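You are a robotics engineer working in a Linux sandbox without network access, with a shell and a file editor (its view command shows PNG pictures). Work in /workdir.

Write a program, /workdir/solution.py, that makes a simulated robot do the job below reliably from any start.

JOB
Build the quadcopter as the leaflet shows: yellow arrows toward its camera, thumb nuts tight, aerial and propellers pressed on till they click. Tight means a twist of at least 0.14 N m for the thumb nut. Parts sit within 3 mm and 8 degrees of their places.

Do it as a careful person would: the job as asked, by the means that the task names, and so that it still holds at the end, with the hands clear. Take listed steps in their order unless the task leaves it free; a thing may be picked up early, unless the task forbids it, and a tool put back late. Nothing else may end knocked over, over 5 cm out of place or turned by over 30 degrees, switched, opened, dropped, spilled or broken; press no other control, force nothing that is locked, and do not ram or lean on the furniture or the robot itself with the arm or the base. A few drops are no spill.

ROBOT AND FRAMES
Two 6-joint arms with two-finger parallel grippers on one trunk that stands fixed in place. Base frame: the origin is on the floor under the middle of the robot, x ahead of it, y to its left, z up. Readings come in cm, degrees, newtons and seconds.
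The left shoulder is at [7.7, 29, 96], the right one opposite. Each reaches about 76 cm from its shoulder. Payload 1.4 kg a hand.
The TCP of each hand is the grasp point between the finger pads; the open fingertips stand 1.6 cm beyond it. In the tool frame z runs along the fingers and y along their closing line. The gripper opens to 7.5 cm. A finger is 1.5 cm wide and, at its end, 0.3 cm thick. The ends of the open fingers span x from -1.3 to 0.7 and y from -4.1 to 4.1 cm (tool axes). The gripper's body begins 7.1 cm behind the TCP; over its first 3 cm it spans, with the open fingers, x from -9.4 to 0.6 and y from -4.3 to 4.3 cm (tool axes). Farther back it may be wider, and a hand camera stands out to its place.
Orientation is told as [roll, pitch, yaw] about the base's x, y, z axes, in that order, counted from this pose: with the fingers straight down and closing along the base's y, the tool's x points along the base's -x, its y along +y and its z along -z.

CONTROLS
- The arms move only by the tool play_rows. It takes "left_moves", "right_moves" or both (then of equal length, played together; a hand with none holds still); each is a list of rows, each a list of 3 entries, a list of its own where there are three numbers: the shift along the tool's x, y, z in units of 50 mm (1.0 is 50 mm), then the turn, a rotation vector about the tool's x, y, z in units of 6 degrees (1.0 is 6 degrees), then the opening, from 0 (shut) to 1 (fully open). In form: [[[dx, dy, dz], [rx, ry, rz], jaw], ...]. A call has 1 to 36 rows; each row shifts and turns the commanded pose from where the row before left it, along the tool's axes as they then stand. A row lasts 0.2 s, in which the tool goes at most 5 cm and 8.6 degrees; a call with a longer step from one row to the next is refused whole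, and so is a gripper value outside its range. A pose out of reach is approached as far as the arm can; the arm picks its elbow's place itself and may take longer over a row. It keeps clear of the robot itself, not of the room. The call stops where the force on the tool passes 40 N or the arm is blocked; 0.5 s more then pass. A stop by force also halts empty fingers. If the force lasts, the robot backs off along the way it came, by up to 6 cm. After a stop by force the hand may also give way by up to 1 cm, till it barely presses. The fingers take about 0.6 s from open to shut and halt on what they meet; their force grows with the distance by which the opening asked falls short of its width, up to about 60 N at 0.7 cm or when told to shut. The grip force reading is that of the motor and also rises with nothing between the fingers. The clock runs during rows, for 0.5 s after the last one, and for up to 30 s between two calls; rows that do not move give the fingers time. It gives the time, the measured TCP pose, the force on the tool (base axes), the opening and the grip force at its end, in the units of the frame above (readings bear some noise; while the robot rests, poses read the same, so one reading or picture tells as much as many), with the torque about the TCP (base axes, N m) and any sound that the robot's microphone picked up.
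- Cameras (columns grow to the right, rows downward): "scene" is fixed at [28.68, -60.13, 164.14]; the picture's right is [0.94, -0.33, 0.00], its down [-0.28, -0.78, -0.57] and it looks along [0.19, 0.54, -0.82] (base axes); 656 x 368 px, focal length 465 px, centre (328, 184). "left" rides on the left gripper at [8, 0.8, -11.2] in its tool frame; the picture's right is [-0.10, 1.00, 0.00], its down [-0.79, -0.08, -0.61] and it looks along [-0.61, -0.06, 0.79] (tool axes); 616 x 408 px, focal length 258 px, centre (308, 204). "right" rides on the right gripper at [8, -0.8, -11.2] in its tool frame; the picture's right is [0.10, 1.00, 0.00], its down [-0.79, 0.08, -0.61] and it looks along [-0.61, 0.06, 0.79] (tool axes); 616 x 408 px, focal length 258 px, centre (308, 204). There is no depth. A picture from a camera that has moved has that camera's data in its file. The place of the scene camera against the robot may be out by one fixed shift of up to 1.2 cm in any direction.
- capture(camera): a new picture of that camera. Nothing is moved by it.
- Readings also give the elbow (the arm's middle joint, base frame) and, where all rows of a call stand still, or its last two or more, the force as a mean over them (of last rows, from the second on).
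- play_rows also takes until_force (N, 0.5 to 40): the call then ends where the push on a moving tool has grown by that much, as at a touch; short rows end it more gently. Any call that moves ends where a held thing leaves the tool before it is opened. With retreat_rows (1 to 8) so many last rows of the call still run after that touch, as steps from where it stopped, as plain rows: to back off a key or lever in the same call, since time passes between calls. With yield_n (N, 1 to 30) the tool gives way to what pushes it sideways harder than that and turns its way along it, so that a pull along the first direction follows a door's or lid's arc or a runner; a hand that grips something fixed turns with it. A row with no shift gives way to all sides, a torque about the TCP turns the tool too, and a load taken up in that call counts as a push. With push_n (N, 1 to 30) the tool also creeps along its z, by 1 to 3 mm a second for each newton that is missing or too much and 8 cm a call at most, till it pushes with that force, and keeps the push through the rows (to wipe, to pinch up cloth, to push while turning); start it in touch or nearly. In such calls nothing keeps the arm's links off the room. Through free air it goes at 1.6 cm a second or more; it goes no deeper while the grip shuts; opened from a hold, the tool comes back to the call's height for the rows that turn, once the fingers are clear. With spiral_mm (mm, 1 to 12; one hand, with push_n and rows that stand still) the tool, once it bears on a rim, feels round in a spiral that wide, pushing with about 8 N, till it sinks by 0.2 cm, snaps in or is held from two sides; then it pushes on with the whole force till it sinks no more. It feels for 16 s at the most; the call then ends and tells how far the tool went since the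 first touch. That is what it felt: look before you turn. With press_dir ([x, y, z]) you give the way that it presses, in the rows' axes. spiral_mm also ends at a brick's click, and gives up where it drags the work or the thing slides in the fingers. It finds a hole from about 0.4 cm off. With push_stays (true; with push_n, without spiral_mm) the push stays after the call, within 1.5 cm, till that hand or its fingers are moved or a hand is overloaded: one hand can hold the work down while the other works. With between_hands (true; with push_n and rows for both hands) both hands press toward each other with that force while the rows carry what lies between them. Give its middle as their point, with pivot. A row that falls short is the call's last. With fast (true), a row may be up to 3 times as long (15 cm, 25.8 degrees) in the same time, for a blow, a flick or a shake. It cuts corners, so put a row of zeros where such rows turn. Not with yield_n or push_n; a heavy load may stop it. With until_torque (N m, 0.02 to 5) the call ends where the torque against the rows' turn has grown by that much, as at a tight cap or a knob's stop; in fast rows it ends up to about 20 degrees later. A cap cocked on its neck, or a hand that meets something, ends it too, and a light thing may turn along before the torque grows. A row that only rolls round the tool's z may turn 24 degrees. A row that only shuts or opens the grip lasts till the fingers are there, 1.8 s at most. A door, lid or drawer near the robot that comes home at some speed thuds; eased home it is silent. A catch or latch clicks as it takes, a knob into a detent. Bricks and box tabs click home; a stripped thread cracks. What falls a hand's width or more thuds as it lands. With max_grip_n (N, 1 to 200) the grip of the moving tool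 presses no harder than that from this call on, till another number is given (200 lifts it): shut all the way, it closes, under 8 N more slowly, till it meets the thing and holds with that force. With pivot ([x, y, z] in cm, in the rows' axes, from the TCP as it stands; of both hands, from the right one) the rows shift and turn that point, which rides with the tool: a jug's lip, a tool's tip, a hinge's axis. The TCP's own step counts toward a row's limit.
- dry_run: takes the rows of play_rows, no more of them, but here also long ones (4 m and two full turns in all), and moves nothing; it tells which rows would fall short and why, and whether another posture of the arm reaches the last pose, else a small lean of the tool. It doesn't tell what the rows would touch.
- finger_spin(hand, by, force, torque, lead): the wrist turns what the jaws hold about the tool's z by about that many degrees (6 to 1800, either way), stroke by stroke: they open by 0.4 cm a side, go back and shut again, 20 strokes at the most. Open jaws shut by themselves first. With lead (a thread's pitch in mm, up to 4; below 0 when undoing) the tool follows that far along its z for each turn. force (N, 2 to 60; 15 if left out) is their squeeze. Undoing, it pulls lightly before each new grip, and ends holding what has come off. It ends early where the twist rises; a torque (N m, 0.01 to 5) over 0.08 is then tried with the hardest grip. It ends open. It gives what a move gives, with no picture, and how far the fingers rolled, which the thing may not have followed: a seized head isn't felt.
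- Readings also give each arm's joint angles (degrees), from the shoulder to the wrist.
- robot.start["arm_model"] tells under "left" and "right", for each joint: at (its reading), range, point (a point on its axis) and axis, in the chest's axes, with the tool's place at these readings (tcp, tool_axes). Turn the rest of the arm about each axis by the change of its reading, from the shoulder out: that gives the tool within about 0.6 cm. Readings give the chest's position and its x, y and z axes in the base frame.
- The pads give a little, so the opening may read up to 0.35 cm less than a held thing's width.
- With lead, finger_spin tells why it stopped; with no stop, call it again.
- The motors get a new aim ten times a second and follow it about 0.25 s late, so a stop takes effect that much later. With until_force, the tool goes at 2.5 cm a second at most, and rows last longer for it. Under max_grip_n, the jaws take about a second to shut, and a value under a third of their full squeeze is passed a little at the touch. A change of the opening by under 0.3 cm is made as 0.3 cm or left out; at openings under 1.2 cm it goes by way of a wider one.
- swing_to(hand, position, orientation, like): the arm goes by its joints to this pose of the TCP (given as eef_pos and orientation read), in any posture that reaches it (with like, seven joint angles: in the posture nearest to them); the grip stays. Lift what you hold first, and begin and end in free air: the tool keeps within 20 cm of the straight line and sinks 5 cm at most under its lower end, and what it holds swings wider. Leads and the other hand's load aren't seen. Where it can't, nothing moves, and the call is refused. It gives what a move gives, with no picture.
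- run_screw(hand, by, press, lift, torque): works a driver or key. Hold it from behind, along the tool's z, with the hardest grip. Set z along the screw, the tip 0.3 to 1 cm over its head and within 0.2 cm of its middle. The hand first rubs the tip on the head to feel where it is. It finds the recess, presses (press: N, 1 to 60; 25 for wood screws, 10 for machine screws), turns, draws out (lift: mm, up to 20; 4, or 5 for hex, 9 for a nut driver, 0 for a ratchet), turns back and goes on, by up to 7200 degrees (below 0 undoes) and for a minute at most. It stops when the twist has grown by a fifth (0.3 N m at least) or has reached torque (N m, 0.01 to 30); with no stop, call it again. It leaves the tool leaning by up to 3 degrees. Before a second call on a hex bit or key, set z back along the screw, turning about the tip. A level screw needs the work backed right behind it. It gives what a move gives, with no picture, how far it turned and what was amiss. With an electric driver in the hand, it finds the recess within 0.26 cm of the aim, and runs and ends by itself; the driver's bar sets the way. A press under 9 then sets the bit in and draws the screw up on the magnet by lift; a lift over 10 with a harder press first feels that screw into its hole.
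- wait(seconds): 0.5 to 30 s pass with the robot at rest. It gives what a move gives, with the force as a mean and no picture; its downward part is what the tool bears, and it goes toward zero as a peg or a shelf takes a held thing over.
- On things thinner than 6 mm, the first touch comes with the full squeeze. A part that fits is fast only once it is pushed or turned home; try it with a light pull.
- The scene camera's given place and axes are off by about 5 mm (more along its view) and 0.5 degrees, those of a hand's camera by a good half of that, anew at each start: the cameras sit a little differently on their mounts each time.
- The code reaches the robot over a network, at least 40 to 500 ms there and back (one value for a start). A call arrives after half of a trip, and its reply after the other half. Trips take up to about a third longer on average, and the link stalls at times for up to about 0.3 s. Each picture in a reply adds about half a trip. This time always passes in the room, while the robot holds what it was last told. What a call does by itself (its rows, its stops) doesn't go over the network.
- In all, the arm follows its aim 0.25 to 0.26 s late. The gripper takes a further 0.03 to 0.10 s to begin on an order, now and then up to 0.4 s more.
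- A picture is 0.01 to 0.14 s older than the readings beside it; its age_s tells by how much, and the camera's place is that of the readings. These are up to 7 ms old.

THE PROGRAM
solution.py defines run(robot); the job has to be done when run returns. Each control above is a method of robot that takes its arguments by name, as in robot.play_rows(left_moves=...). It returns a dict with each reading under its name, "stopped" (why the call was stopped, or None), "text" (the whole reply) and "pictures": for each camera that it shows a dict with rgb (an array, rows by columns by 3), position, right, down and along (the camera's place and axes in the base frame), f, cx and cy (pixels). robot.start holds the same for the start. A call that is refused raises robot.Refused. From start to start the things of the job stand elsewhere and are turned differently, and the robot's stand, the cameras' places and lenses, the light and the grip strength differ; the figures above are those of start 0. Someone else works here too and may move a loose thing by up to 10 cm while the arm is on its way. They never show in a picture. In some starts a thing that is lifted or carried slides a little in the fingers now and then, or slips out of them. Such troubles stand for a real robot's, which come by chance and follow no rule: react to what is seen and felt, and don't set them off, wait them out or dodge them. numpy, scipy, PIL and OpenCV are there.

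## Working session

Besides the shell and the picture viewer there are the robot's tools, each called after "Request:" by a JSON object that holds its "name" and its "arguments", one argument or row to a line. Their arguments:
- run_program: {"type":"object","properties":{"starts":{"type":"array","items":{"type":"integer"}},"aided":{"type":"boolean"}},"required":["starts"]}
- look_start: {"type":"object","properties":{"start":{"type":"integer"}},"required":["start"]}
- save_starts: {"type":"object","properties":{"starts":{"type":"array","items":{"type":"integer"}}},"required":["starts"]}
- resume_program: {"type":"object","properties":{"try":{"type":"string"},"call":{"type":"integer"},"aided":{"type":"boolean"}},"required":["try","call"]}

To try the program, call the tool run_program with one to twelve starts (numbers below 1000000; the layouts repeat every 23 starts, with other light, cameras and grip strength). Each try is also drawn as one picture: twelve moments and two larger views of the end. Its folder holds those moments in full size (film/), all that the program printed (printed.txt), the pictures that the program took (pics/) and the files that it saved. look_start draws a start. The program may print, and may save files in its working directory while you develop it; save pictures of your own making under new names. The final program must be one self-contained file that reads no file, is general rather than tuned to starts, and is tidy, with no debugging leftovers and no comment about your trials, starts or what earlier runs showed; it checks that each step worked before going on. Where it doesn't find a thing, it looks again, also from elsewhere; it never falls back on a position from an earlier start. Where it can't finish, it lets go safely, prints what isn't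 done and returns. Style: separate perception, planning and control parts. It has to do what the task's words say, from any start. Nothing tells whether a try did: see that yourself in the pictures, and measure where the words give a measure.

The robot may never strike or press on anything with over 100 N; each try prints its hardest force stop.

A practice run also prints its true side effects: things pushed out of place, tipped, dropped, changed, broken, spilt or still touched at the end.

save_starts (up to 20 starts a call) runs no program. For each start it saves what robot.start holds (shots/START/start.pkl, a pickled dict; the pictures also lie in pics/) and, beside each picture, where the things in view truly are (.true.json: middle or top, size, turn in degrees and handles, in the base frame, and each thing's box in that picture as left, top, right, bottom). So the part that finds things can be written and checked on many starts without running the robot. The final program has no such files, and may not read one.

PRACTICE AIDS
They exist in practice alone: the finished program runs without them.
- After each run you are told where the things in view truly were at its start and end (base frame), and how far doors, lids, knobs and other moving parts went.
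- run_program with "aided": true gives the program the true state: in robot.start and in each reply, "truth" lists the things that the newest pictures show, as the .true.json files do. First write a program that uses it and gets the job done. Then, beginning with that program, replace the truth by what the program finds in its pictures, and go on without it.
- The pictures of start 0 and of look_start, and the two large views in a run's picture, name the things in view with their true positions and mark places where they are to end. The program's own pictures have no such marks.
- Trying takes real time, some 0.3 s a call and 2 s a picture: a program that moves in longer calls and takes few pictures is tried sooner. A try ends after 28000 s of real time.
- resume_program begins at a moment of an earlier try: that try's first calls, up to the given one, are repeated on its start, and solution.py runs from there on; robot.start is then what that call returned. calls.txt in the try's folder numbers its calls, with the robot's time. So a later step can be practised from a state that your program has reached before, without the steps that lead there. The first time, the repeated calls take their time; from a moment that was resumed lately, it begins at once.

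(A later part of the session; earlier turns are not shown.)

```bash
cd /workdir; cat src/55_scene.py; cat src/70_control.py; cat build.sh; cat dev/trace.py
```

```text
class Scene:
    """What the pictures have shown: the mat and its holders, the drone so far, and the loose and carried parts."""
    FAINT, DOUBTFUL, LIKELY, CONVINCING = 0.06, 0.09, 0.18, 0.22

    def __init__(self, views, chains):
        self.chains = list(chains.values())
        calibrate_on_features(views, chains)
        self.mat, self.holders, self.built, self.loose, self.carried = find_mat(views), [], [], [], []
        self.bare = grid(np.arange(-16, 17.0), np.arange(-41, 42.0), [0]).reshape(-1, 3)
        self.mat_colours = {}
        self.balance(views)
        Fit(views, self.bodies, Unknowns({self.mat: self.mat.belief(1.5, 2)}, [], [])).run(30, 24, 14, 8)
        self.calibrate(views, 8, 4)
        self.holders = [Body(shape, self.mat.pose @ at) for shape, at in HOLDERS]
        evidence = self.evidence(views)
        self.built = find(BASE, 1, evidence, views, self.bodies, lifts=[0])
        evidence.explain(*self.built)
        self.find_missing(evidence, views)
        self.calibrate(views, 4, 3)
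        for base in self.built:
            base.pose = shift(*base.pose[:3, 3]) @ turn(Z, heading(base.pose[:3, 0]))

    @property
    def bodies(self):
        return [self.mat, *self.holders, *self.built, *self.loose, *self.carried]

    def missing(self, kind):
        return kind.count - sum(body.kind is kind for body in self.bodies)

    def balance(self, views):
        """Sets the white balance of views; one that shows too little of the mat gets that of its camera's last."""
        for view in views:
            if take_mat_colour(view, apply(self.mat.pose, self.bare)):
                self.mat_colours[view.side] = view.mat_colour
            view.mat_colour = self.mat_colours.get(view.side, view.mat_colour)

    def calibrate(self, views, *reaches):
        """Fits the arms' calibration and all bodies at once, with the mat level at its height."""
        level = shift(*self.mat.pose[:2, 3], MAT_TOP) @ turn(Z, heading(self.mat.pose[:3, 0]))
        beliefs = {body: body.belief(0.5, 10) for body in self.bodies}
        beliefs[self.mat] = level, np.diag(np.array([3, 3, 0.005, 1e-4, 1e-4, 0.1]) ** -2)
        Fit(views, self.bodies, Unknowns(beliefs, [view.stance for view in views], self.chains)).run(*reaches)

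    def evidence(self, views):
        """What the views show on and round the mat, besides the bodies that are known."""
        corners = apply(self.mat.pose, self.mat.shape.corners)
        evidence = Evidence(views, (*corners.min(0)[:2] - [4, 8], MAT_TOP - 0.2), (*corners.max(0)[:2] + 8, MAT_TOP + 4.6))
        evidence.explain(*self.bodies[1:])
        return evidence

    def find_missing(self, evidence, views, *ways_of_lying):
        """Adds the missing parts that the views show: first those that stand out, then fainter ones."""
        for evidence.least in (0.2, 0.1):
            for kind in filter(self.missing, LOOSE_KINDS):
                for part in find(kind, self.missing(kind), evidence, views, self.bodies, *ways_of_lying):
                    self.loose.append(part)
                    evidence.explain(part)

    def review(self, views):
        """Fits the loose parts that these views show well, and forgets those that they don't bear out."""
        for part in list(self.loose):
            best = views_of(part, views, self.bodies, 4, 1 / 60)
            if len(best) > 1 and self.refit(part, best, 0.3) < self.DOUBTFUL:
                self.loose.remove(part)

    def search(self, views):
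        """Looks for the missing parts as they may lie on and round the mat."""
        self.review(views)
        self.find_missing(self.evidence(views), views)

    def search_near(self, views, place):
        """Looks for the missing parts round a place, where they may also lie aslant or on the drone."""
        self.review(views)
        top = max(apply(body.pose, body.shape.high)[2] for body in self.built) if norm(place - self.built[0].middle) < 25 else MAT_TOP + 1.6
        evidence = Evidence(views, (*place[:2] - 18, MAT_TOP - 0.2), (*place[:2] + 18, top + 4))
        evidence.explain(*self.bodies[1:])
        tilts = [np.eye(4), *(turn(axis, rad(22)) for axis in (X, -X, Y, -Y))]
        self.find_missing(evidence, views, np.arange(-0.5, min(top - MAT_TOP, 7.2), 0.45), tilts)

    def search_slots(self, views, slots):
        """Looks for the missing parts on these open slots, where they may hang at any height and spin."""
        for slot in (slot for slot in slots if self.missing(slot.kind)):
            part = Body(slot.kind.shape, slot.goal, kind=slot.kind)
            self.loose.append(part)
            spins = turn(Z, rad(np.arange(0, 180 if slot.kind in PROPELLERS else 1, 15)))
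            poses = [moved(slot.goal @ spin, height * Z) for height in np.arange(0.15, slot.entry + 0.2, 0.6) for spin in spins]
            best = views_of(part, views, self.bodies, 5)
            score = self.best_fit(part, poses, best, (0.1, 0.1, 0.3), (3, 3, 10)) if best else 0
            if score < self.LIKELY or not supported(part, [body for body in self.bodies if body is not part]):
                self.loose.remove(part)

    def best_fit(self, part, poses, views, shift_spread, turn_spread):
        """Fits a part from each of these poses and keeps the fit that agrees best; tells how well that is."""
        fits = []
        for part.pose in poses:
            Fit(views, self.bodies, Unknowns({part: part.belief(shift_spread, turn_spread)}, [], [])).run(round(6 + 25 * np.max(shift_spread)), 7, 4)
            fits.append((agreement(part, views, self.bodies), part.pose))
        score, part.pose = max(fits, key=lambda fit: fit[0])
        return score

    def refit(self, part, views, spread):
        """Fits a lying part, which is taken to have rolled or gone far only if that agrees clearly better; tells how well it agrees."""
        before, turns = part.pose, part.kind.lying_spread(40 * spread)
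        score = self.best_fit(part, [before], views, (0.55 * spread, 0.55 * spread, 0.15), turns)
        others = part.kind.rolled(before) if score < self.CONVINCING or part.kind in PROPELLERS else []
        if score < self.CONVINCING:
            others += [moved(before, 1.5 * spread * np.array([a, b, 0])) for a, b in [(0, 0), *CORNERS]]
        if others:
            near, rival = part.pose, self.best_fit(part, others, views, (spread, spread, 0.1), turns)
            if rival > max(1.25 * score + 0.03, self.LIKELY):
                return rival
            part.pose = near
        return score

    def relocate(self, views):
        """Follows the mat with all that lies on it, and the drone, if the views show that they have been pushed."""
        for bodies, marks in (([self.mat, *self.holders, *self.loose], 1 + len(self.holders)), (self.built, 5)):
            whole, marked = Group(bodies), Group(bodies[:marks])
            before = whole.pose
            Fit(views, self.bodies, Unknowns({marked: marked.belief((1.5, 1.5, 0.2), (2, 2, 5))}, [], [])).run(22, 14, 8, 4)
            found, marked.pose = marked.pose, before
            if norm((found - before)[:3, 3]) > 0.5 or norm(rotvec(inverse(before) @ found)) > rad(3):
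                whole.pose = found

    def measure(self, beliefs, views, *reaches):
        """Fits parts together with the stances of the arms, by the drone as it stands; tells how well each agrees."""
        stances = [stance for view in views for stance in view.stances.values()]
        Fit(views, self.bodies, Unknowns(beliefs, stances, []), self.built).run(*reaches)
        return [agreement(part, views, self.bodies) for part in beliefs]

    def find_in_hand(self, part, views):
        """Tries whether a carried part has slid or swung far between the pads; tells if the views clearly show that."""
        before, to_beat, pads = part.pose, max(agreement(part, views, self.bodies) + 0.07, self.CONVINCING), np.array([0, 0, 0.9])
        slides = [shift(x, 0, z) for x, z in ((0, 0), (0.6, 0), (-0.6, 0), (0, 0.6))]
        swings = turn(Y, rad([10, -10, 20, -20, 35, -35, 55, -55, 80, -80]), pads)
        spins = [] if part.kind.is_round else turn(part.pose[:3, 2], rad([12, -12, 30, -30]), pads)
        if self.best_fit(part, np.array([*slides, *swings, *spins]) @ before, views, (0.3, 0.06, 0.3), (3, 8, 3)) < to_beat:
            part.pose = before
        return part.pose is not before


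# ==================================================================================== control: arms

class Dropped(Exception):
    """The part that a hand held has left its fingers."""


def twist_between(a, b):
    """The shift and the rotation vector from pose a to pose b, in the base frame."""
    return np.r_[b[:3, 3] - a[:3, 3], rotvec(b[:3, :3] @ a[:3, :3].T)]


def twisted(at, twist):
    return pose(Rotation.from_rotvec(twist[3:]).as_matrix() @ at[:3, :3], at[:3, 3] + twist[:3])


class Hand:
    """One arm: its newest readings, what it was last told, and the part that it holds.

    Each joint stays behind its command by its friction, in the sense of its last turn, and by its sag.
    """
    FRICTION = rad([0.06, 0.42, 0.1, 0.1, 0.12, 0.09])

    def __init__(self, start, side):
        self.side, self.chain, self.opening, self.stance = side, Chain(start, side), FULL_OPENING, None
        self.take(start)
        self.command, self.sag = self.stance.read, np.zeros(6)
        self.held = self.grip = self.held_width = None

    @property
    def tool(self):
        return self.stance.tool

    @property
    def part_pose(self):
        return self.tool @ self.held.pose

    def take(self, reply):
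        side, fix = self.side, self.stance.fix if self.stance else np.eye(4)
        self.stance = Stance(self.chain, read_pose(reply, side), read_joints(reply, side), reply[side + "_width"], fix)
        self.twist = reply[side + "_moment"][2]
        self.readings = [reply[side + name] for name in ("_eef_pos", "_orientation", "_joint angles")]

    def hold_belief(self):
        """That the held part lies between the pads as it was gripped, but may have slid a little along them."""
        return self.held.belief((0.2, 0.05, 0.2), (1.2, min(self.held.shape.radius, 4), 1.2), inverse(self.grip))

    def has_slid(self, grip):
        """Whether the held part lies so differently in the fingers that what was planned for this grip won't do."""
        slide = offset(np.eye(4), self.held.pose @ grip)
        return norm(slide[:3]) > 0.35 or norm(slide[3:]) > rad(7)

    def within_reach(self, route):
        """The route, halted where it would leave the arm's reach."""
        reached = np.minimum.accumulate(self.chain.room(route @ inverse(self.stance.fix)) > -0.1).sum()
        return route[np.minimum(np.arange(len(route)), max(reached - 1, 0))]

    def commands_for(self, route):
        """The poses to tell the arm so that its tool truly follows the route."""
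        return self.chain.command_for(self.chain.reachable(route @ inverse(self.stance.fix)))

    def led(self, route, forces=0.0, aslant=False):
        """The commands for a route that make up for sag and friction, and press down with these forces."""
        commands = self.commands_for(route)
        joints, sense, senses = self.chain.solve(commands)[0], np.zeros(6), []
        for step in np.diff(joints, axis=0, prepend=[self.chain.solve(self.stance.read)[0]]):
            sense = np.clip(sense + step / (0.2 * self.FRICTION), -1, 1)
            senses.append(sense)
        pressing = self.chain.lead(joints, self.held.pose[:3, 3] if self.held else 1.5 * Z, aslant)
        ahead = joints + self.sag + np.array(senses) * self.FRICTION + np.reshape(forces, (-1, 1)) * pressing
        return self._turned(commands, joints, self.chain.within_limits(ahead, rad(0.4), rad(7)))

    def _turned(self, poses, joints, other_joints):
        return self.chain.forward(other_joints)[0] @ inverse(self.chain.forward(joints)[0]) @ poses

    def strays(self):
        """Whether the tool rests farther from its command than sag and friction account for."""
        miss = offset(self.command, self.stance.read)
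        return norm(miss[:3]) > 2 or norm(miss[3:]) > rad(3)

    def learn(self, before, commands):
        """Takes in how far the joints have come to rest from where a free move should have left them."""
        expected = self.chain.solve(before)[0]
        for joints in self.chain.solve(np.array(commands))[0] - self.sag:
            expected = np.clip(expected, joints - self.FRICTION, joints + self.FRICTION)
        self.sag += 0.75 * np.clip(expected - self.chain.solve(self.stance.read)[0], -rad(1.5), rad(1.5))


class Rig:
    """Sends rows to both hands, takes pictures and keeps the readings."""
    ROWS, STROKES = 36, 6

    def __init__(self, robot):
        self.robot, self.heard = robot, ""
        self.hands = [Hand(robot.start, side) for side in SIDES]

    def hand(self, side):
        return self.hands[SIDES.index(side)]

    def other(self, hand):
        return self.hands[hand is self.hands[0]]

    def play(self, moves, free=False, **options):
        """Plays lists of (commanded pose, opening) for one hand or both; tells why it was stopped, if it was."""
        before = {hand: hand.stance.read for hand in moves}
        rows = {hand.side: self._rows(hand, steps, 3 if "fast" in options else 1) for hand, steps in moves.items()}
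        count = max(map(len, rows.values()))
        for own in rows.values():
            own += [[[0, 0, 0], [0, 0, 0], own[-1][2]]] * (count - len(own))
        size = math.ceil(count / math.ceil(count / self.ROWS))
        told = ""
        for first in range(0, count, size):
            reply = self.robot.play_rows(**{side + "_moves": own[first:first + size] for side, own in rows.items()}, **options)
            self._take(reply, moves)
            if reply["stopped"]:
                for hand in [] if "until_torque" in options else moves:
                    self.regain(hand)
                return reply["stopped"]
            told += reply["text"]
        for hand, steps in moves.items():
            if f"{hand.side} hand out of reach" in told:
                self.regain(hand)
            elif free and not hand.strays():
                hand.learn(before[hand], [command for command, _ in steps])
        return None

    def regain(self, hand):
        """Ends any doubt about a hand's command by sending the arm to where it is."""
        position, orientation, joints = hand.readings
        hand.command = hand.stance.read
        with contextlib.suppress(self.robot.Refused):
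            self._take(self.robot.swing_to(hand=hand.side, position=position, orientation=orientation, like=joints), [hand])

    def _take(self, reply, moving):
        self.heard += str(reply.get("heard", ""))
        for hand in self.hands:
            hand.take(reply)
            if hand in moving and reply["stopped"]:
                hand.command = hand.stance.read
        for hand in self.hands:
            if hand.held and hand.stance.width < (0.15 if "left the tool" in str(reply["stopped"]) else 0.4 * hand.held_width - 0.1):
< truncated lines 284-290 >
...pening in steps:
            way = offset(hand.command, target)
            for command in blend(hand.command, target, max(1, math.ceil(max(norm(way[:3]) / 4.9, norm(way[3:]) / rad(8.5)) / pace))):
                step = offset(hand.command, command)
                cm, degrees = step[:3].round(2), np.degrees(step[3:]).round(2)
                rows.append([(cm / 5).tolist(), (degrees / 6).tolist(), float(min(opening / FULL_OPENING, 1))])
                hand.command, hand.opening = hand.command @ nudge(np.r_[cm, rad(degrees)]), opening
        return rows

    def follow(self, routes):
        """Moves hands along routes through free air, each to end with its opening; tells whether all went well."""
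        moves = {}
        for hand, (route, opening) in routes.items():
            hand.stance.fix = np.eye(4)
            commands = hand.commands_for(route)
            moves[hand] = [(command, hand.opening if k < 2 else opening) for k, command in enumerate([*commands, commands[-1]])]
        if self.play(moves, free=True):
            return False
        astray = [hand for hand in moves if hand.strays()]
        for hand in astray:
            self.regain(hand)
        return not astray

    def trace(self, hand, route, opening=None, free=False, **options):
        """Leads a hand along a short route, a pose a row; given an opening, the fingers go there first."""
        first = [] if opening is None else [(hand.command, opening)]
        opening = hand.opening if opening is None else opening
        return self.play({hand: first + [(command, opening) for command in hand.led(np.array(route))]}, free, **options)

    def glide(self, hand, target, speed=0.8, free=True):
        """Moves a hand straight to a near target, by up to so many cm a row and easing out."""
        way = twist_between(hand.tool, target)
        count = math.ceil(max(norm(way[:3]), 12 * norm(way[3:])) / speed + 1.2)
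        shares = 1 - (1 - np.arange(1, count + 1) / count) ** 1.6
        return self.trace(hand, [twisted(hand.tool, share * way) for share in shares], free=free)

    def settle(self, hand, target, level=0.06, height=0.12, tries=4):
        """Glides to a target till the readings put the TCP that near to it, or show that something holds it off."""
        before = np.inf
        for _ in range(tries):
            miss = twist_between(hand.tool, target)
            there = norm(miss[:2]) < level and abs(miss[2]) < height and norm(miss[3:]) < rad(0.6)
            if there or norm(miss[:3]) > max(0.45, 0.75 * before) or self.glide(hand, target):
                return
            before = norm(miss[:3])

    def press(self, hand, poses, forces, aslant=False):
        """Takes the held part, or else the shut hand, through these poses while it presses down with these forces."""
        tools = np.array(poses) @ inverse(hand.held.pose if hand.held else np.eye(4))
        return self.play({hand: [(command, 0) for command in hand.led(tools, forces, aslant)]})

    def ratchet(self, hand, tools, opening, squeeze):
        """Swings a hand from the last of these poses back to the first with one opening and on with the other, over and over."""
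        first, middle, last = tools[[0, len(tools) // 2, -1]]
        route = np.array([middle, first, first, middle, last, last] * self.STROKES)
        return self.play({hand: list(zip(hand.led(route), ([opening] * 3 + [squeeze] * 3) * self.STROKES))}, fast=True)

    def regrip(self, hand, tools, opening):
        """Opens a hand that is at one of these poses, takes it back through them to the first, and shuts it."""
        nearest = np.argmin(angle_between(tools[:, :3, 1], hand.tool[:3, 1]))
        self.trace(hand, tools[nearest::-1], opening, free=True)
        self.shut(hand, rows=1)

    def shut(self, hand, gently=False, rows=4):
        self.play({hand: [(hand.command, 0)] * rows}, max_grip_n=20 if gently else 200)

    def open(self, hand, opening):
        self.play({hand: [(hand.command, opening)]})

    def look(self, *hands):
        stances = {hand.side: hand.stance for hand in self.hands}
        return [View(self.robot.capture(camera=hand.side)["pictures"][hand.side], hand.side, stances) for hand in hands]
#!/bin/bash
# usage: build.sh [experiment file]  -> solution.py (with tracing if an experiment is given)
cd /workdir; mkdir -p hist
if [ -n "$1" ]; then cat src/*.py dev/rec.py dev/keys.py dev/trace.py "$@" > solution.py; else cat src/*.py > solution.py; fi
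n=$(ls runs | cut -d_ -f1 | sort -n | tail -1); cp solution.py hist/$(printf %03d $((10#$n+1))).py


# ---- development only
import time as _time, re, types
np.set_printoptions(linewidth=200, suppress=True, precision=2)
_B = [None]
def _t(): return "%6.1f #%d" % (getattr(_B[0].rig, "reply", {}).get("clock", 0), len(_B[0].rig.robot.log) - 1)
def _f(T): return '(%.1f,%.1f,%.1f) L%.0f b%.0f' % (*T[:3, 3], np.degrees(np.arctan2(-T[2, 0], -T[2, 2])), np.degrees(heading(np.cross(T[:3, 1], Z))))
def _e(a, b): return np.array2string(twist_between(a, b) * [10, 10, 10, 57.3, 57.3, 57.3], precision=1)
LOG = []
def say(*a): LOG.append(re.sub(r'(?<=\S) +', ' ', _t() + ' ' + ' '.join(map(str, a))))
def _wrap(cls, name, after=None, before=None):
    inner = getattr(cls, name)
    def call(self, *a, **k):
        state = before(self, *a, **k) if before else None
        r = inner(self, *a, **k)
        if after: after(self, r, state, *a, **k)
        return r
    setattr(cls, name, call)
_wrap(Handler, "take", lambda s, r, st, h, m: say("  taken", r, "w %.2f/%.2f" % (h.stance.width, m.width), _e(inverse(m.grip), h.held.pose) if h.held else ""),
      lambda s, h, m: say("MOVE", m.taking.part.kind.name, m.side, _f(m.taking.pose @ m.grip), "->", _f(m.leaving.pose @ m.grip), m.leaving.slot.name if m.leaving.slot else "spot", "cost %.1f" % m.cost))
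_wrap(Rig, "press", lambda s, r, st, h, P, f, *a, **k: say("      press", len(P), "%.0f" % np.max(f), "part", _e(P[-1], h.part_pose if h.held else h.tool), "F", h.force, (r or "")[:60]))
_wrap(Scene, "refit", lambda s, r, st, p, v, sp: (sp != 0.3 or r < 0.25) and say("    refit", p.kind.name, "%.2f" % r, _e(st, p.pose)), lambda s, p, v, sp: p.pose)
_wrap(Scene, "find_in_hand", lambda s, r, st, p, v: r and say("  IN HAND", _e(st, p.pose), "%.2f" % agreement(p, v, s.bodies)), lambda s, p, v: p.pose)
_wrap(Scene, "measure", lambda s, r, st, b, v, *re: say("    measure", np.array(r), *[_e(a, p.pose) for a, p in zip(st, b)], "fix", *[_e(np.eye(4), x.stance.fix) for x in v[:2]]), lambda s, b, v, *re: [p.pose for p in b])
_wrap(Rig, "glide", lambda s, r, st, h, t, *a, **k: say("      glide", st, "miss", _e(t, h.tool), "F", h.force, (r or "")[:60]), lambda s, h, t, *a, **k: _e(h.tool, t))
def _told(s, reply, moving):
    s.reply = reply
    for l in reply["text"].splitlines():
        if l.split(":")[0].replace("left", "").replace("right", "").strip() not in ("clock", "_eef_pos", "_orientation", "_ft_force", "_moment", "_width", "_gripper_force", "_joint angles", "_elbow", "_mean force", "chest position", "chest axes", "joints allow a turn about the tool's z of", "truth") and "stops so far" not in l: say("  !!", l[:200])
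_wrap(Rig, "_take", None, _told)
_wrap(Handler, "travel", lambda s, r, st, h, g, *a: say("    travel" if r else "  !! travel", h.side, r, _e(g, h.tool), "other", _f(s.rig.other(h).tool)) if s.scene else None)
_wrap(Handler, "adapted", lambda s, r, st, h, l, g: r is not l and say("  ADAPTED", _e(inverse(g), h.held.pose), r and (r.slot.name if r.slot else "spot"), r and _f(r.pose @ inverse(h.held.pose))))
_wrap(Handler, "drag", None, lambda s, p, side, t: say("DRAG", p.kind.name, p.middle, side, _f(t[0]), _f(t[-1])))
_wrap(Handler, "set_aside", None, lambda s, h: say("  SET ASIDE"))
_wrap(Handler, "lose", None, lambda s, p: say("  LOST", p.kind.name, p.middle))
_wrap(Fitter, "engage", lambda s, r, st, h, l: say("  engaged", r))
_wrap(Fitter, "holds_fast", lambda s, r, st, h: say("  fast", r))
_wrap(Fitter, "lower", lambda s, r, st, h, l: say("  lowered", r, _e(l.pose, h.part_pose)))
def _stroked(s, r, st, h, route, *a, **k):
    if "until_torque" in k: say("     stroke %.2f w %.2f" % (h.twist, h.stance.width), st, _e(route[-1], h.tool), (r or "")[:20])
_wrap(Rig, "trace", _stroked, lambda s, h, route, *a, **k: "start %.2f" % h.twist)
_wrap(Hand, "take", lambda s, r, st, reply: setattr(s, "force", np.array(reply[s.side + "_ft_force"])))
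_wrap(Fitter, "gauge", lambda s, r, st, h, slot: say("  GAUGE %.2f" % r))
_wrap(Rig, "ratchet", lambda s, r, st, h, t, *a: say("     ratchet %.2f w %.2f" % (h.twist, h.stance.width), _e(t[-1], h.tool), "F", h.force, (r or "")[:40]))
_wrap(Planner, "stroke", lambda s, r, st, slot: say("  TURN", r[0], _f(r[1][0]), _f(r[1][-1]), "room", s.scene.chains[SIDES.index(r[0])].room(r[1][[0, -1]])))
_wrap(Scene, "relocate", lambda s, r, st, v: (norm(st[0] - s.mat.pose) + norm(st[1] - s.built[0].pose) > 1e-3) and say("  RELOCATED", _e(st[0], s.mat.pose), _e(st[1], s.built[0].pose)), lambda s, v: (s.mat.pose, s.built[0].pose))
_wrap(Fitter, "tighten", lambda s, r, st, slot: say("TIGHT", slot.name, slot.fast, _e(slot.goal, slot.part.pose) if slot.part else ""))
_wrap(Fitter, "confirm", lambda s, r, st, slots, v: [say("  IN PLACE" if x.part else "NOT IN PLACE", x.name, _e(x.goal, p.pose), "%.2f" % a) for x, (p, a) in zip(slots, st)], lambda s, slots, v: [(x.part, agreement(x.part, v, s.scene.bodies)) for x in slots])
_wrap(Builder, "inspect", lambda s, r, st, step: say("INSPECTED", s.checked, r))
_wrap(Builder, "adopt", lambda s, r, st, step: [say("ADOPTED", x.name) for x, p in zip(step, st) if x.part is not p], lambda s, step: [x.part for x in step])
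_wrap(Rig, "regain", None, lambda s, h: say("  !! REGAIN", h.side, _e(h.command, h.stance.read)))
_wrap(Handler, "search", None, lambda s, *a: say("  SEARCH", *a))
_wrap(Planner, "next_move", lambda s, r, st, steps: r is None and say("NO MOVE"))
_wrap(Fitter, "leave", lambda s, r, st, h, l: l.slot.part and say("FITTED", l.slot.name, l.slot.fast))
_loose = lambda s, *a: list(s.loose)
def _searched(s, r, st, v, *a): say("  SEARCHED", *a, "gone", [p.kind.name for p in st if p not in s.loose], "found", [(p.kind.name, p.middle, round(p.pose[2, 2], 2), round(agreement(p, views_of(p, v, s.bodies, 6), s.bodies), 2)) for p in s.loose if p not in st], "missing", [(k.name, s.missing(k)) for k in LOOSE_KINDS if s.missing(k)])
_wrap(Scene, "search", _searched, _loose); _wrap(Scene, "search_near", _searched, _loose)
def truth(b, name):
    out = []
    for n, kw, d in b.rig.robot.log[-3:]:
        out += [t for t in d.get("truth", []) if name in t["name"] and t["centre"][2] > 78.5 and t not in out]
    return out
def start_number(robot):
    key = np.r_[robot.start["left_eef_pos"], robot.start["right_eef_pos"], robot.start["pictures"]["scene"]["position"]]
    return int(np.argmin(norm(np.array(START_KEYS) - key, axis=1)))
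def traced(robot, body):
    robot = robot if isinstance(robot, Recorder) else Recorder(robot)
    b = _B[0] = Builder(robot)
    try:
        body(b)
    except Exception:
        LOG.append(traceback.format_exc()); print(LOG[-1][-200:])
    finally:
        robot.dump(); pickle.dump(POINTS, open("points.pkl", "wb")); pickle.dump(SNAPS, open("snaps.pkl", "wb")); open("trace.txt", "w").write("\n".join(LOG) + "\n")
SNAPS = {}
_SHAPES = {id(k.shape): k.name for k in LOOSE_KINDS + [BASE]} | {id(MAT_SHAPE): "mat"} | {id(s): k for k, (s, _) in enumerate(HOLDERS)}
def _mark(s, r, st, *hands):
    for k, v in enumerate(r): v.call = len(s.robot.log) - len(r) + k
_wrap(Rig, "look", _mark)
def _snap(s, r, st, *a):
    for v in s.views:
        if hasattr(v, "call"):
            SNAPS[v.call] = dict(side=v.side, mat=v.mat_colour, stances={k: (x.tool, x.lens, x.width) for k, x in v.stances.items()}, free=[s.bodies.index(b) for b in s.unknowns.beliefs if b in s.bodies],
                                 bodies=[(_SHAPES[id(b.shape)], b.pose, b.carrier) for b in s.bodies])
_wrap(Fit, "run", _snap)
POINTS = {}
def checkpoint(b):
    sc, log = b.scene, b.rig.robot.log
    pack = lambda B: [(x.kind.name, x.pose, x.carrier) for x in B]
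    POINTS[len(log) - 1] = dict(start=log[0][2], reply={k: v for k, v in b.rig.reply.items() if k != "pictures"}, mat=sc.mat.pose, holders=[x.pose for x in sc.holders],
        built=pack(sc.built), loose=pack(sc.loose), carried=pack(sc.carried), colours=sc.mat_colours,
        hands=[(h.chain.calibration.copy(), h.command, h.sag.copy(), h.opening, h.stance.fix, h.grip) for h in b.rig.hands],
        held=[h.held_width for h in b.rig.hands], fast=[(s.fast, s.tightenings) for step in b.steps for s in step], checked=b.checked,
        slots=[sc.built.index(s.part) if s.part else None for step in b.steps for s in step])
def restore(b, P):
    kinds = {k.name: k for k in LOOSE_KINDS + [BASE]}
    unpack = lambda B: [Body(kinds[n].shape, p, c, kinds[n]) for n, p, c in B]
    sc = b.scene = Scene.__new__(Scene)
    sc.mat, sc.holders = Body(MAT_SHAPE, P["mat"]), [Body(s, p) for (s, _), p in zip(HOLDERS, P["holders"])]
    sc.built, sc.loose, sc.carried, sc.mat_colours = unpack(P["built"]), unpack(P["loose"]), unpack(P["carried"]), P["colours"]
    sc.bare, sc.chains = grid(np.arange(-16, 17.0), np.arange(-41, 42.0), [0]).reshape(-1, 3), [h.chain for h in b.rig.hands]
    b.rig.reply = P["reply"]
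    for h, v in zip(b.rig.hands, P["hands"]):
        h.chain.calibration, h.command, h.sag, h.opening, h.stance.fix, h.grip = v
        h.take(P["reply"]); h.held = next((x for x in sc.carried if x.carrier == h.side), None)
    b.planner, b.steps = Planner(sc), leaflet_steps(sc.built[0])
    for s, k in zip([s for step in b.steps for s in step], P["slots"]): s.part = None if k is None else sc.built[k]
    for s, k in zip([s for step in b.steps for s in step], P.get("fast", [])): s.fast, s.tightenings = k
    for h, w in zip(b.rig.hands, P.get("held", [])): h.held_width = w
    b.checked = P.get("checked", sum(all(s.part for s in step) for step in b.steps))
def resumed(robot, body):
    import base64
    P = pickle.loads(base64.b64decode(POINT))
    robot = Recorder(robot); robot.start = P["start"]; robot.log[0] = ("start", {}, P["start"])
    traced(robot, lambda b: (restore(b, P), body(b)))
class _Late(Exception): pass
LIMIT = [2100]
def _late(s, *a, **k):
    if getattr(s, "reply", {}).get("clock", 0) > LIMIT[0]: raise _Late()
_wrap(Rig, "play", None, _late)
_wrap(Builder, "guarded", lambda s, r, st, a: checkpoint(s))
def whole(b):
    if b.steps or b.begin():
        say("BEGUN", [(k.name, b.scene.missing(k)) for k in LOOSE_KINDS if b.scene.missing(k)]); checkpoint(b)
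        b.build()
    say("END", b.undone()); print("undone:", b.undone())
def until(b, slots):
    for _ in range(5):
        b.guarded(b.empty_hands)
        if slots[0].part: return
        b.guarded(lambda: b.carry_out(b.planner.next_move([slots])))
```

```bash
cd /workdir; sed -n 1,360p src/60_plan.py
```

```text
# =================================================================================== planning: room

def tool_pose(position, bearing, lean, spin=0.0):
    """The fingers lean from straight down toward a bearing, and are then spun about their own axis."""
    return moved(turn(Z, bearing) @ turn(Y, -np.asarray(lean)) @ pose(FINGERS_DOWN) @ turn(Z, spin), position)


def thinned(points, spacing):
    return points[np.unique(np.round(points / spacing), axis=0, return_index=True)[1]]


CAMERA = box((-1.5, 1.5), (-2.2, 2.2), (-2.6, 0.2), "dark").placed(shift(8, 0, -11.2) @ turn(Y, rad(-37.7)))
HAND = Shape([*PALM.solids, CAMERA, box((-2, 8.5), (-0.8, 0.8), (-13.3, -11.7), "dark"),
              box((-9.4, -5), (-4.3, 4.3), (-7.1, -5.3), "dark"), rod(3.6, (-20, -13), "dark", at=(-4.4, 0), sides=8)], spacing=0.5)


def hand_clouds():
    """Points on the fingertips, the fingers and the rest of the hand, each with the side that it opens to."""
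    finger = FINGERS[0]
    end, root = (np.array([(x, y, z) for x in (least, 0.6) for y in (inner, outer)]) for z, least, inner, outer in FINGER_SECTIONS[:2])
    faces = np.linspace((end[:2] + end[2:]) / 2, (root[:2] + root[2:]) / 2, 4)[1:]
    tip = np.vstack([rows.reshape(-1, 3) for rows in (np.linspace(end, root, 10), np.linspace(end[:2], end[2:], 5)[1:-1], faces)])
    shank = thinned(finger.cloud[finger.cloud[:, 2] < -1.2], 1.2)
    rest = np.vstack([CAMERA.corners, thinned(HAND.cloud, 2.2)])
    pairs = [np.vstack([np.c_[points * [1, side, 1], np.full(len(points), side / 2)] for side in (1, -1)]) for points in (tip, shank)]
    return *pairs, np.c_[rest, np.zeros(len(rest))]


FINGERTIPS, SHANKS, HAND_BULK = hand_clouds()
LINE_OF_SIGHT = np.linspace(CAMERA.corners.mean(0), Z, 14)[:-3]


def finger_points(width):
    points = np.vstack([FINGERTIPS, SHANKS])
    return points[:, :3] + points[:, 3:] * Y * width


# What stands round the mat, in its axes: the table, the leaflet behind the mat, and room for other things.
SURROUNDINGS = Shape([box((-21.5, 40), (-60, 60), (-1, TABLE_TOP - MAT_TOP), "white"), box((29, 40), (-60, 60), (0, 30), "white"),
                      Solid([(x, y, z) for x, z in ((21.5, 0), (40, 0), (29, 28), (40, 28)) for y in (-20, 20)], "white"),
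                      *(box((-21, 40), (56 * side, 60 * side), (0, 10), "white") for side in (1, -1))], spacing=20)


class Relief:
    """The heights of bodies on a grid, once for each of three margins round them."""
    CELL, MARGINS, LOW, SIZE = 0.1, (1, 4, 10), np.array([15, -80]), (950, 1600)

    def __init__(self, bodies):
        self.heights = np.zeros((len(self.MARGINS), *self.SIZE), np.float32)
        for body in bodies:
            (i, j), patch = self._patch(body.shape, body.pose.tobytes())
            field = self.heights[:, i:i + patch.shape[1], j:j + patch.shape[2]]
            np.maximum(field, patch[:, :field.shape[1], :field.shape[2]], out=field)

    @classmethod
    @functools.lru_cache(200)
    def _patch(cls, shape, packed_pose):
        """The first cell and the heights of the piece of the grid that one body covers."""
        at = moved(np.frombuffer(packed_pose).reshape(4, 4), np.r_[-cls.LOW, 0])
        cells = apply(at, shape.corners)[:, :2] / cls.CELL
        first = np.maximum(cells.min(0) - max(cls.MARGINS) - 1, 0).astype(int)
        heights = np.zeros(np.maximum(cells.max(0) + max(cls.MARGINS) + 2 - first, 1).astype(int), np.float32)
        normals = shape.normals @ at[:3, :3].T
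        planes = np.split(np.c_[normals, shape.levels + normals @ at[:3, 3]], shape.starts[1:])
        for solid, own in zip(shape.solids, planes):
            corners, own = apply(at, solid.corners), own[own[:, 2] > 0.15]
            outline = cv2.convexHull(np.round(8 * (corners[:, :2] / cls.CELL - first - 0.5))[:, ::-1].astype(np.int32))
            i, j = np.nonzero(cv2.fillConvexPoly(np.zeros(heights.shape, np.uint8), outline, 1, shift=3))
            tops = (own[:, 3] - (np.c_[i, j] + first + 0.5) * cls.CELL @ own[:, :2].T) / own[:, 2]
            heights[i, j] = np.maximum(heights[i, j], tops.min(1, initial=corners[:, 2].max()))
        discs = [cv2.getStructuringElement(cv2.MORPH_ELLIPSE, (2 * margin + 1,) * 2) for margin in cls.MARGINS]
        return first, np.array([cv2.dilate(heights, disc) for disc in discs])

    def gaps(self, poses, points, margins, widths=0.0):
        """For each margin and pose, the least height of the points over the relief.

        A fourth column of the points tells what share of the width they move along y.
        """
        points = np.c_[points[:, :3], np.ones(len(points)), points[:, 3:].sum(1)].T.astype(np.float32)
        rows = np.concatenate([poses[:, :3], poses[:, :3, 1:2] * np.reshape(widths, (-1, 1, 1))], 2).astype(np.float32)
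        rows[:, :2, 3] -= self.LOW
        rows[:, :2] /= self.CELL
        gaps = np.zeros((len(margins), len(poses)))
        for first in range(0, len(poses), 1000):
            x, y, z = np.swapaxes(rows[first:first + 1000], 0, 1) @ points
            cells = x.astype(np.int32) * self.SIZE[1] + y.astype(np.int32)
            gaps[:, first:first + 1000] = [(z - self.heights[k].take(cells, mode="clip")).min(1) for k in margins]
        return gaps

    def hand_cost(self, tools, widths, openings):
        """How tight it is for a hand to come straight down to these poses and shut; infinite where it would touch."""
        costs, rows = np.zeros(len(tools)), np.arange(len(tools))
        checks = [(FINGERTIPS, openings, (0, 1, 2), 0.12, 0.4), (HAND_BULK, openings, (2,), 0.4, 2),
                  (SHANKS, openings, (1, 2), 0.35, 0.8), (FINGERTIPS, widths, (0,), 0.12, 0.13)]
        for cloud, apart, margins, least, ample in checks:
            gaps = self.gaps(tools[rows], cloud, margins, apart[rows])
            costs[rows] += np.where(gaps[0] < least, np.inf, 0.5 * np.clip((ample - gaps) / (ample - least), 0, 1).sum(0))
            rows = rows[np.isfinite(costs[rows])]
        return costs

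    def sight_cost(self, tools):
        """How badly a hand's camera sees what the fingers are to take at these poses: hidden, or from too low."""
        hidden = np.clip(-self.gaps(moved(tools, 1.3 * Z), LINE_OF_SIGHT, [2])[0], 0, 1)
        return 3 * hidden + 8 * np.maximum(-tools[:, 2, 0] - 0.64, 0) ** 1.5

    def part_cost(self, kind, poses):
        """Infinite where a part that comes straight down to these poses would be too near to something."""
        return np.where(self.gaps(poses, kind.shape.cloud, [1])[0] > -0.1, 0, np.inf)


# A nut is turned so far to start it on its thread, and then by strokes of so many rows of this step.
FIRST_TWIST, STROKE_ROWS, STROKE_STEP = rad(24), [2, 3, 4, 5], rad(8)
# A board that is hard to grip where it lies is drawn so far at a time.
DRAG_LENGTH = 4.5


def reach_cost(chain, tools, rise=3.0):
    """How near to the arm's limits it is to be at these poses, and so far over them."""
    room = chain.room(tools)
    rows = room > 0.2
    room[rows] = np.minimum(room[rows], chain.room(moved(tools[rows], rise * Z)) + 0.2)
    return np.where(room > 0.2, 0.3 * np.maximum(3.5 - room, 0) + np.maximum(1.5 - room, 0) ** 2, np.inf)


def strain_cost(chain, tools):
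    """How ill the arm's posture suits work in touch at these poses: nearly straight, or with the wrist near a limit."""
    sideways = np.abs(chain.joints_for(tools)[:, 4] - np.pi / 2)
    return np.maximum(3.5 - chain.room(tools), 0) ** 2 / 3 + (np.maximum(sideways - rad(40), 0) / rad(15)) ** 2


def repeat_cost(tried, tools):
    """How like these poses are to those that have been tried."""
    return sum(1.5 * np.exp(-np.sum((offset(tool, tools) / np.r_[[1.5] * 3, rad([25] * 3)]) ** 2, -1)) for tool in tried)


def twist_cost(chain, tools, axes, angle):
    """How hard it is for the arm to turn its tool clockwise by this angle, from these poses and about uprights through these points."""
    ends = turn(Z, -angle, axes) @ tools
    swing = np.abs(chain.joints_for(ends) - chain.joints_for(tools))[:, 1:4].max(1) / angle
    return reach_cost(chain, ends, 1) + strain_cost(chain, ends) + strain_cost(chain, tools) + 2 * swing ** 2


def push_cost(chain, kind, poses, tools):
    """How hard it is for the arm to press a part home, or to screw it on, with its tool at these poses."""
    if kind is NUT:
        return twist_cost(chain, tools, poses[:, :3, 3], FIRST_TWIST)
    joints = chain.joints_for(tools)
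    lead = kind.push * chain.lead(joints, (inverse(tools) @ poses)[:, :3, 3], kind in PROPELLERS)
    beyond = np.maximum(chain.limits[:, 0] - joints - 1.3 * lead, joints + 1.3 * lead - chain.limits[:, 1])
    return (np.abs(lead).max(1) / rad(8)) ** 2 + np.maximum(beyond, 0).sum(1) / rad(2)


# ================================================================================== planning: grips

# A way to hold a part: the tool's pose and the point between the pads in the part's axes, the width
# there, the cost, and what it adds to the cost to fit the part with this grip.
Grip = collections.namedtuple("Grip", "pose site width cost fitting")
LEANS = [-40, -35, -30, -20, -10, 0, 10, 20, 30, 35, 40, 45, 50, 55, 60]


def lean_cost(degrees):
    return 0.3 * ((degrees - 15) / 25) ** 2


def handle(site, bearings, width, depths, leans=LEANS, cost=0.0, fitting=0.0, axes=np.eye(4)):
    """Grips on a site of a part, from bearings and with leans in degrees, and with the fingertips so far past it."""
    return [Grip(moved(axes @ tool_pose((0, 0, 0), rad(bearing), rad(lean)), site) @ shift(0.38 * max(depth, 0), 0, depth - 1.55),
                 site, width, cost + 1.2 * (max(depths) - depth), fitting + lean_cost(lean))
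            for bearing in bearings for lean in leans for depth in depths]


def board_handle(foot, bearings, width, gaps, leans=(*LEANS, 65), cost=0.0, fitting=0.0):
    """Grips on something that stands on a board, with the lowest edge of the fingertips so far over its foot."""
    grips = []
    for bearing, lean, gap in itertools.product(bearings, leans, gaps):
        edge = np.clip(lean / 40, -1, 1)
        tool = tool_pose(foot + (gap + 0.6 * (1 - abs(edge)) * abs(np.sin(rad(lean)))) * Z, rad(bearing), rad(lean))
        grips.append(Grip(tool @ shift(-0.6 * edge, 0, -1.55), foot + 0.8 * Z, width, cost + 5 * (gap - gaps[0]), fitting + lean_cost(lean)))
    return grips


def end_handle(site, width, depths, cost, pitch=0.0):
    """Grips that shut along a part's z, or so far off it, while it lies on its side."""
    return [grip for side in (1, -1) for grip in handle(site, (0, 180), width, depths, LEANS, cost, np.inf, turn(X, pitch + side * np.pi / 2))]


def handles_of(kind):
    along, across, all_round, over = (0, 180), (90, 270), range(0, 360, 30), range(-140, 141, 5)
    if kind in (ORANGE_ARM, BLUE_ARM):
        return [*(grip for x, fitting in ((2.4, 0), (3.6, 0.4), (6.0, 2.5)) for grip in handle((x, 0, 0.45), along, 1.56, (0.45, 0.7, 1.0), fitting=fitting)),
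                *handle((-1, 0, 0.6), along, 1.62, (0.1, 0.4), cost=2, fitting=np.inf),
                *handle((MOTOR_OUT, 0, 1.75), all_round, 2.72, [0.2], LEANS[3:], 0.7, 6),
                *handle((MOTOR_OUT, 0, 1.9), across, 2.72, (0.4, 0.9), over[::2], 1, np.inf),
                *handle((MOTOR_OUT, 0, -0.9), across, 1.55, [0.4], range(-180, 180, 10), 1, np.inf)]
    if kind is POWER_BOARD:
        return [grip for bearing, width in zip(range(0, 360, 90), (3.22, 3.36) * 2) for back, cost in ((0, 0), (0.6, 0.5), (1, 2))
                for grip in board_handle(apply(turn(Z, rad(bearing)), (-back, 0, BOARD_THICK)), [bearing], width, (0.25, 0.5), cost=cost)]
    if kind is DECK:
        return [*(grip for x in (0, -1.2, 1.2) for grip in board_handle((x, 0, BOARD_THICK), along, 3.0, (0.25, 0.5), cost=0.6 * abs(x))),
                *board_handle((0, 0, BOARD_THICK), across, 5.0, (0.25, 0.5), cost=0.4),
                *board_handle((-SOCKET_BACK, 0, 1.74), range(0, 360, 15), 1.52, [0.25], range(0, 71, 5), 2, 1.5)]
    if kind is SPACER:
        return handle((0, 0, 1.55), [0], 1.27, (0.2, 0.5, 0.8), over)
    if kind is NUT:
        return handle((0, 0, 0.85), [0], 2.1, (0, 0.2, 0.45), over)
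    if kind is AERIAL:
        pin_in_sight, pin_hidden = [lean for lean in over if lean >= 15], [lean for lean in over if lean < 15]
        return [*(grip for leans, fitting in ((pin_in_sight, 0), (pin_hidden, np.inf))
                  for grip in handle((0, 0, 5.85), [0], 3.8, (0.5, 1.0, 1.4), leans, 0, fitting)),
                *handle((0, 0, 1.45), [0], 1.24, (-0.1, 0.3), over, 1, np.inf),
                *handle((0, 0, 3.2), [0], 0.6, [0.4], over, 1.2, np.inf), *end_handle((0, 1.2, 6.03), 1.49, (0.1, 0.5), 1.2)]
    return [*handle((0, 0, 0.85), along, 1.57, (0.1, 0.3, 0.55)),
            *(grip for z, cost in ((1.35, 0.5), (1.55, 0.7), (1.75, 1.1))
              for grip in handle((0, 0, z), across, 1.57, (0, 0.4), [*range(-100, 30, 10), *range(30, 101, 5)], cost, 2.5)),
            *end_handle((0, 0, 1), 2.0, (-0.1, 0.3), 1),
            *(grip for side in (1, -1) for grip in end_handle((2.6 * side, 0, 0.54), 0.2, (-0.1, 0.3), 2.5, side * BLADE_PITCH[kind.name]))]


# Rows of grips that can be used: the gripped part's pose, the grip's number, and the hand's pose, width and opening.
Options = collections.namedtuple("Options", "poses grips tools widths openings costs")


class Grips:
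    """The ways of holding one kind of part. Its twins are the turns that leave it as it is."""
    PLAY, LEAST_PLAY = 0.45, 0.25
    PLAY_COSTS = {LEAST_PLAY: 2.0, 0.5: 0.6, 0.85: 0.0, 1.4: 0.0}

    def __init__(self, kind):
        self.kind = kind
        grips = [grip for grip in handles_of(kind) if self._shuts(grip, 0)]
        self.poses, self.sites, self.widths, self.costs, self.fitting = map(np.array, zip(*grips))
        self.costs += [2.0 * (not self._shuts(grip, 0.3)) for grip in grips]
        spins = turn(Z, rad(np.arange(0, 360, 15.0)))
        self.twins = (kind.symmetries[:, None] @ spins).reshape(-1, 4, 4) if kind.is_round else kind.symmetries

    def _shuts(self, grip, miss):
        """Whether the fingers reach a grip's site before they meet the part elsewhere, even if they miss it by so much."""
        misses = miss * unit(np.cross(grip.pose[:3, 1], Z + 1e-3 * grip.pose[:3, 2])) * np.array([1, -1])[:, None]
        return self.kind.shape.depth(apply(moved(grip.pose, misses), finger_points(grip.width + 0.1)).reshape(-1, 3)).max() < 0.1

    def at(self, poses, costs=0.0, play=PLAY):
        """The grips from above on the part at each of these poses."""
        tools = poses[:, None] @ self.poses
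        turns, grips = np.nonzero((tools[..., 2, 2] < -0.4) & (np.abs(tools[..., 2, 1]) < 0.6))
        costs = np.broadcast_to(costs, len(poses))[turns] + self.costs[grips]
        return Options(poses[turns], grips, tools[turns, grips], self.widths[grips], self.widths[grips] + 2 * play, costs)

    def loosely(self, at):
        """The grips on a part that lies so, with those that turn it a little as the fingers shut on it."""
        exact, rows = self.at(at @ self.twins), []
        sites, closing = apply(exact.poses, self.sites[exact.grips, None])[:, 0], exact.tools[:, :3, 1]
        slopes = np.arcsin(closing[:, 2])
        for levelling, twist, play in itertools.product((0, 1), rad([0, 12, -12, 24, -24, 33, -33]), self.PLAY_COSTS):
            needed = (np.abs(slopes) > 0.04 * levelling - 1e-6) & (np.abs(slopes) < 0.5 + (1 - levelling)) & (play < 1 + 3 * abs(twist))
            step = turn(Z, twist, sites) @ turn(unit(np.cross(closing, Z)), -levelling * slopes, sites)
            costs = exact.costs + abs(twist) * (np.maximum(2.5 * exact.widths, 4) + 2 * exact.costs) + 4 * levelling * np.abs(slopes) + self.PLAY_COSTS[play]
            option = Options(step @ exact.poses, exact.grips, step @ exact.tools, exact.widths, exact.widths + 2 * play, costs)
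            rows.append([column[needed & (option.openings < FULL_OPENING)] for column in option])
        return Options(*map(np.concatenate, zip(*rows)))

    def lapsing(self, at):
        """The grips that leave a part so, with those from which it still has to tip back to its rest."""
        tilts = rad([0, 10, -10, 20, -20] if self.kind in PROPELLERS and at[2, 2] > 0.9 else [0])
        poses = at @ self.twins[:, None] @ shift(z=0.85 * np.abs(np.sin(tilts))) @ turn(X, tilts)
        return self.at(poses.reshape(-1, 4, 4), np.tile(3 * np.abs(tilts), len(self.twins)))

    def usable(self, found, at, relief, spun=False):
        """Those options in which the open hand gets past the relief, and past the part itself as it lies, or is spun to lie."""
        costs = found.costs + 3 * np.abs(found.tools[:, 2, 1])
        own, tools = Relief([Body(self.kind.shape, at)]), at @ self.poses[found.grips] if spun else found.tools
        near, farther = own.gaps(tools, FINGERTIPS, (0, 1), found.openings)
        costs = np.where((near > 0.1) & (np.abs(found.tools[:, 2, 1]) < 0.45), costs + 0.6 * (farther < 0.1) + 2 * np.maximum(0.3 - near, 0), np.inf)
        rows = np.flatnonzero(np.isfinite(costs))
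        costs[rows] += relief.hand_cost(found.tools[rows], found.widths[rows], found.openings[rows])
        rows = np.flatnonzero(np.isfinite(costs))
        costs[rows[own.gaps(tools[rows], SHANKS, [0], found.openings[rows])[0] < 0.1]] = np.inf
        return Options(*(column[np.isfinite(costs)] for column in found._replace(costs=costs)))


grips_of = functools.cache(Grips)


# ================================================================================== planning: moves

# Where a part is taken up: its pose as the shut fingers have it, and how far they must open before.
Taking = collections.namedtuple("Taking", "part pose opening")
# Where a part is let go: at its slot, or at a spot where it will come to this rest.
Leaving = collections.namedtuple("Leaving", "pose slot rest")
# One pick and place. The grip is the tool's pose in the part's axes.
Move = collections.namedtuple("Move", "side grip width taking leaving cost")


class Table:
    """For each hand and grip, the cheapest way to take up or to leave a part."""

    def __init__(self, kind):
        self.costs = np.full((len(SIDES), len(grips_of(kind).poses)), np.inf)
        self.ways = np.empty(self.costs.shape, object)

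    def offer(self, hand, grips, costs, way):
        """Takes in rows of grips and costs; way gives what is to be kept for a row."""
        order = np.argsort(costs)
        for row in order[np.unique(grips[order], return_index=True)[1]]:
            if costs[row] < self.costs[hand, grips[row]]:
                self.costs[hand, grips[row]], self.ways[hand, grips[row]] = costs[row], way(row)


class Planner:
    """Finds the next move on a part's way to its slot, by free spots on the mat if need be.

    Ghosts are bodies that aren't there yet, but that a move should allow for.
    The tries tell for each kind of part how often a hand has gone for one since it last got one.
    """
    MOVE_COST, CLEARING_COST, AWKWARD = 3.0, 8.0, 8.5

    def __init__(self, scene):
        self.scene, self.within_reach, self.tries = scene, set(), collections.Counter()
        self.setbacks = {kind: np.zeros(len(grips_of(kind).poses)) for kind in LOOSE_KINDS}

    def blame(self, kind, grip):
        """Makes a grip that has missed or lost a part, and those like it, dearer from now on."""
        change = offset(grip, grips_of(kind).poses) / np.r_[[0.8] * 3, rad([20] * 3)]
        self.setbacks[kind] += 2.5 * np.exp(-np.sum(change ** 2, -1))

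    def fixed_relief(self, ghosts=(), without=None):
        scene = self.scene
        built = [body for body in scene.built if body is not without]
        return Relief([scene.mat, Body(SURROUNDINGS, scene.mat.pose), *scene.holders, *built, *ghosts])

    def loose_relief(self, *left_out):
        return Relief([body for body in self.scene.loose if body not in left_out])

    def next_move(self, steps):
        """The next move for these open slots of each step, or None if there is no way."""
        for part in self.scene.loose:
            if part in self.within_reach or not self._shut_in(part, steps):
                self.within_reach.add(part)
            elif move := self._parking(part, steps, []):
                return move
        farthest = max(slot.goal[0, 3] for slot in steps[0])
        for slots in ([slot for slot in steps[0] if slot.goal[0, 3] > farthest - 3], steps[0]):
            for kind in dict.fromkeys(slot.kind for slot in slots):
                parts = [part for part in self.scene.loose if part.kind is kind]
                takings = self._takings(parts, kind, self.fixed_relief())
                leavings = self._fittings([slot for slot in slots if slot.kind is kind], [])
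                if np.isinf(takings.costs.min() + leavings.costs.min()):
                    continue
                if (takings.costs + leavings.costs).min() > takings.costs.min() + leavings.costs.min() + self.MOVE_COST:
                    self._add_spots(parts, leavings, leavings, [])
                move = self._cleared(self._best(kind, takings, leavings) or self._fetching(kind, takings), steps, [])
                if move:
                    return move
        return None

    def refitting(self, chain, held, width, leaving):
        """The way in which a part that has slid in the fingers can still be left at its slot, or None."""
        kind, slot = held.kind, leaving.slot
        spins = rad(np.arange(-180, 180, 7.5) if kind.is_round or kind in PROPELLERS else np.zeros(1))
```

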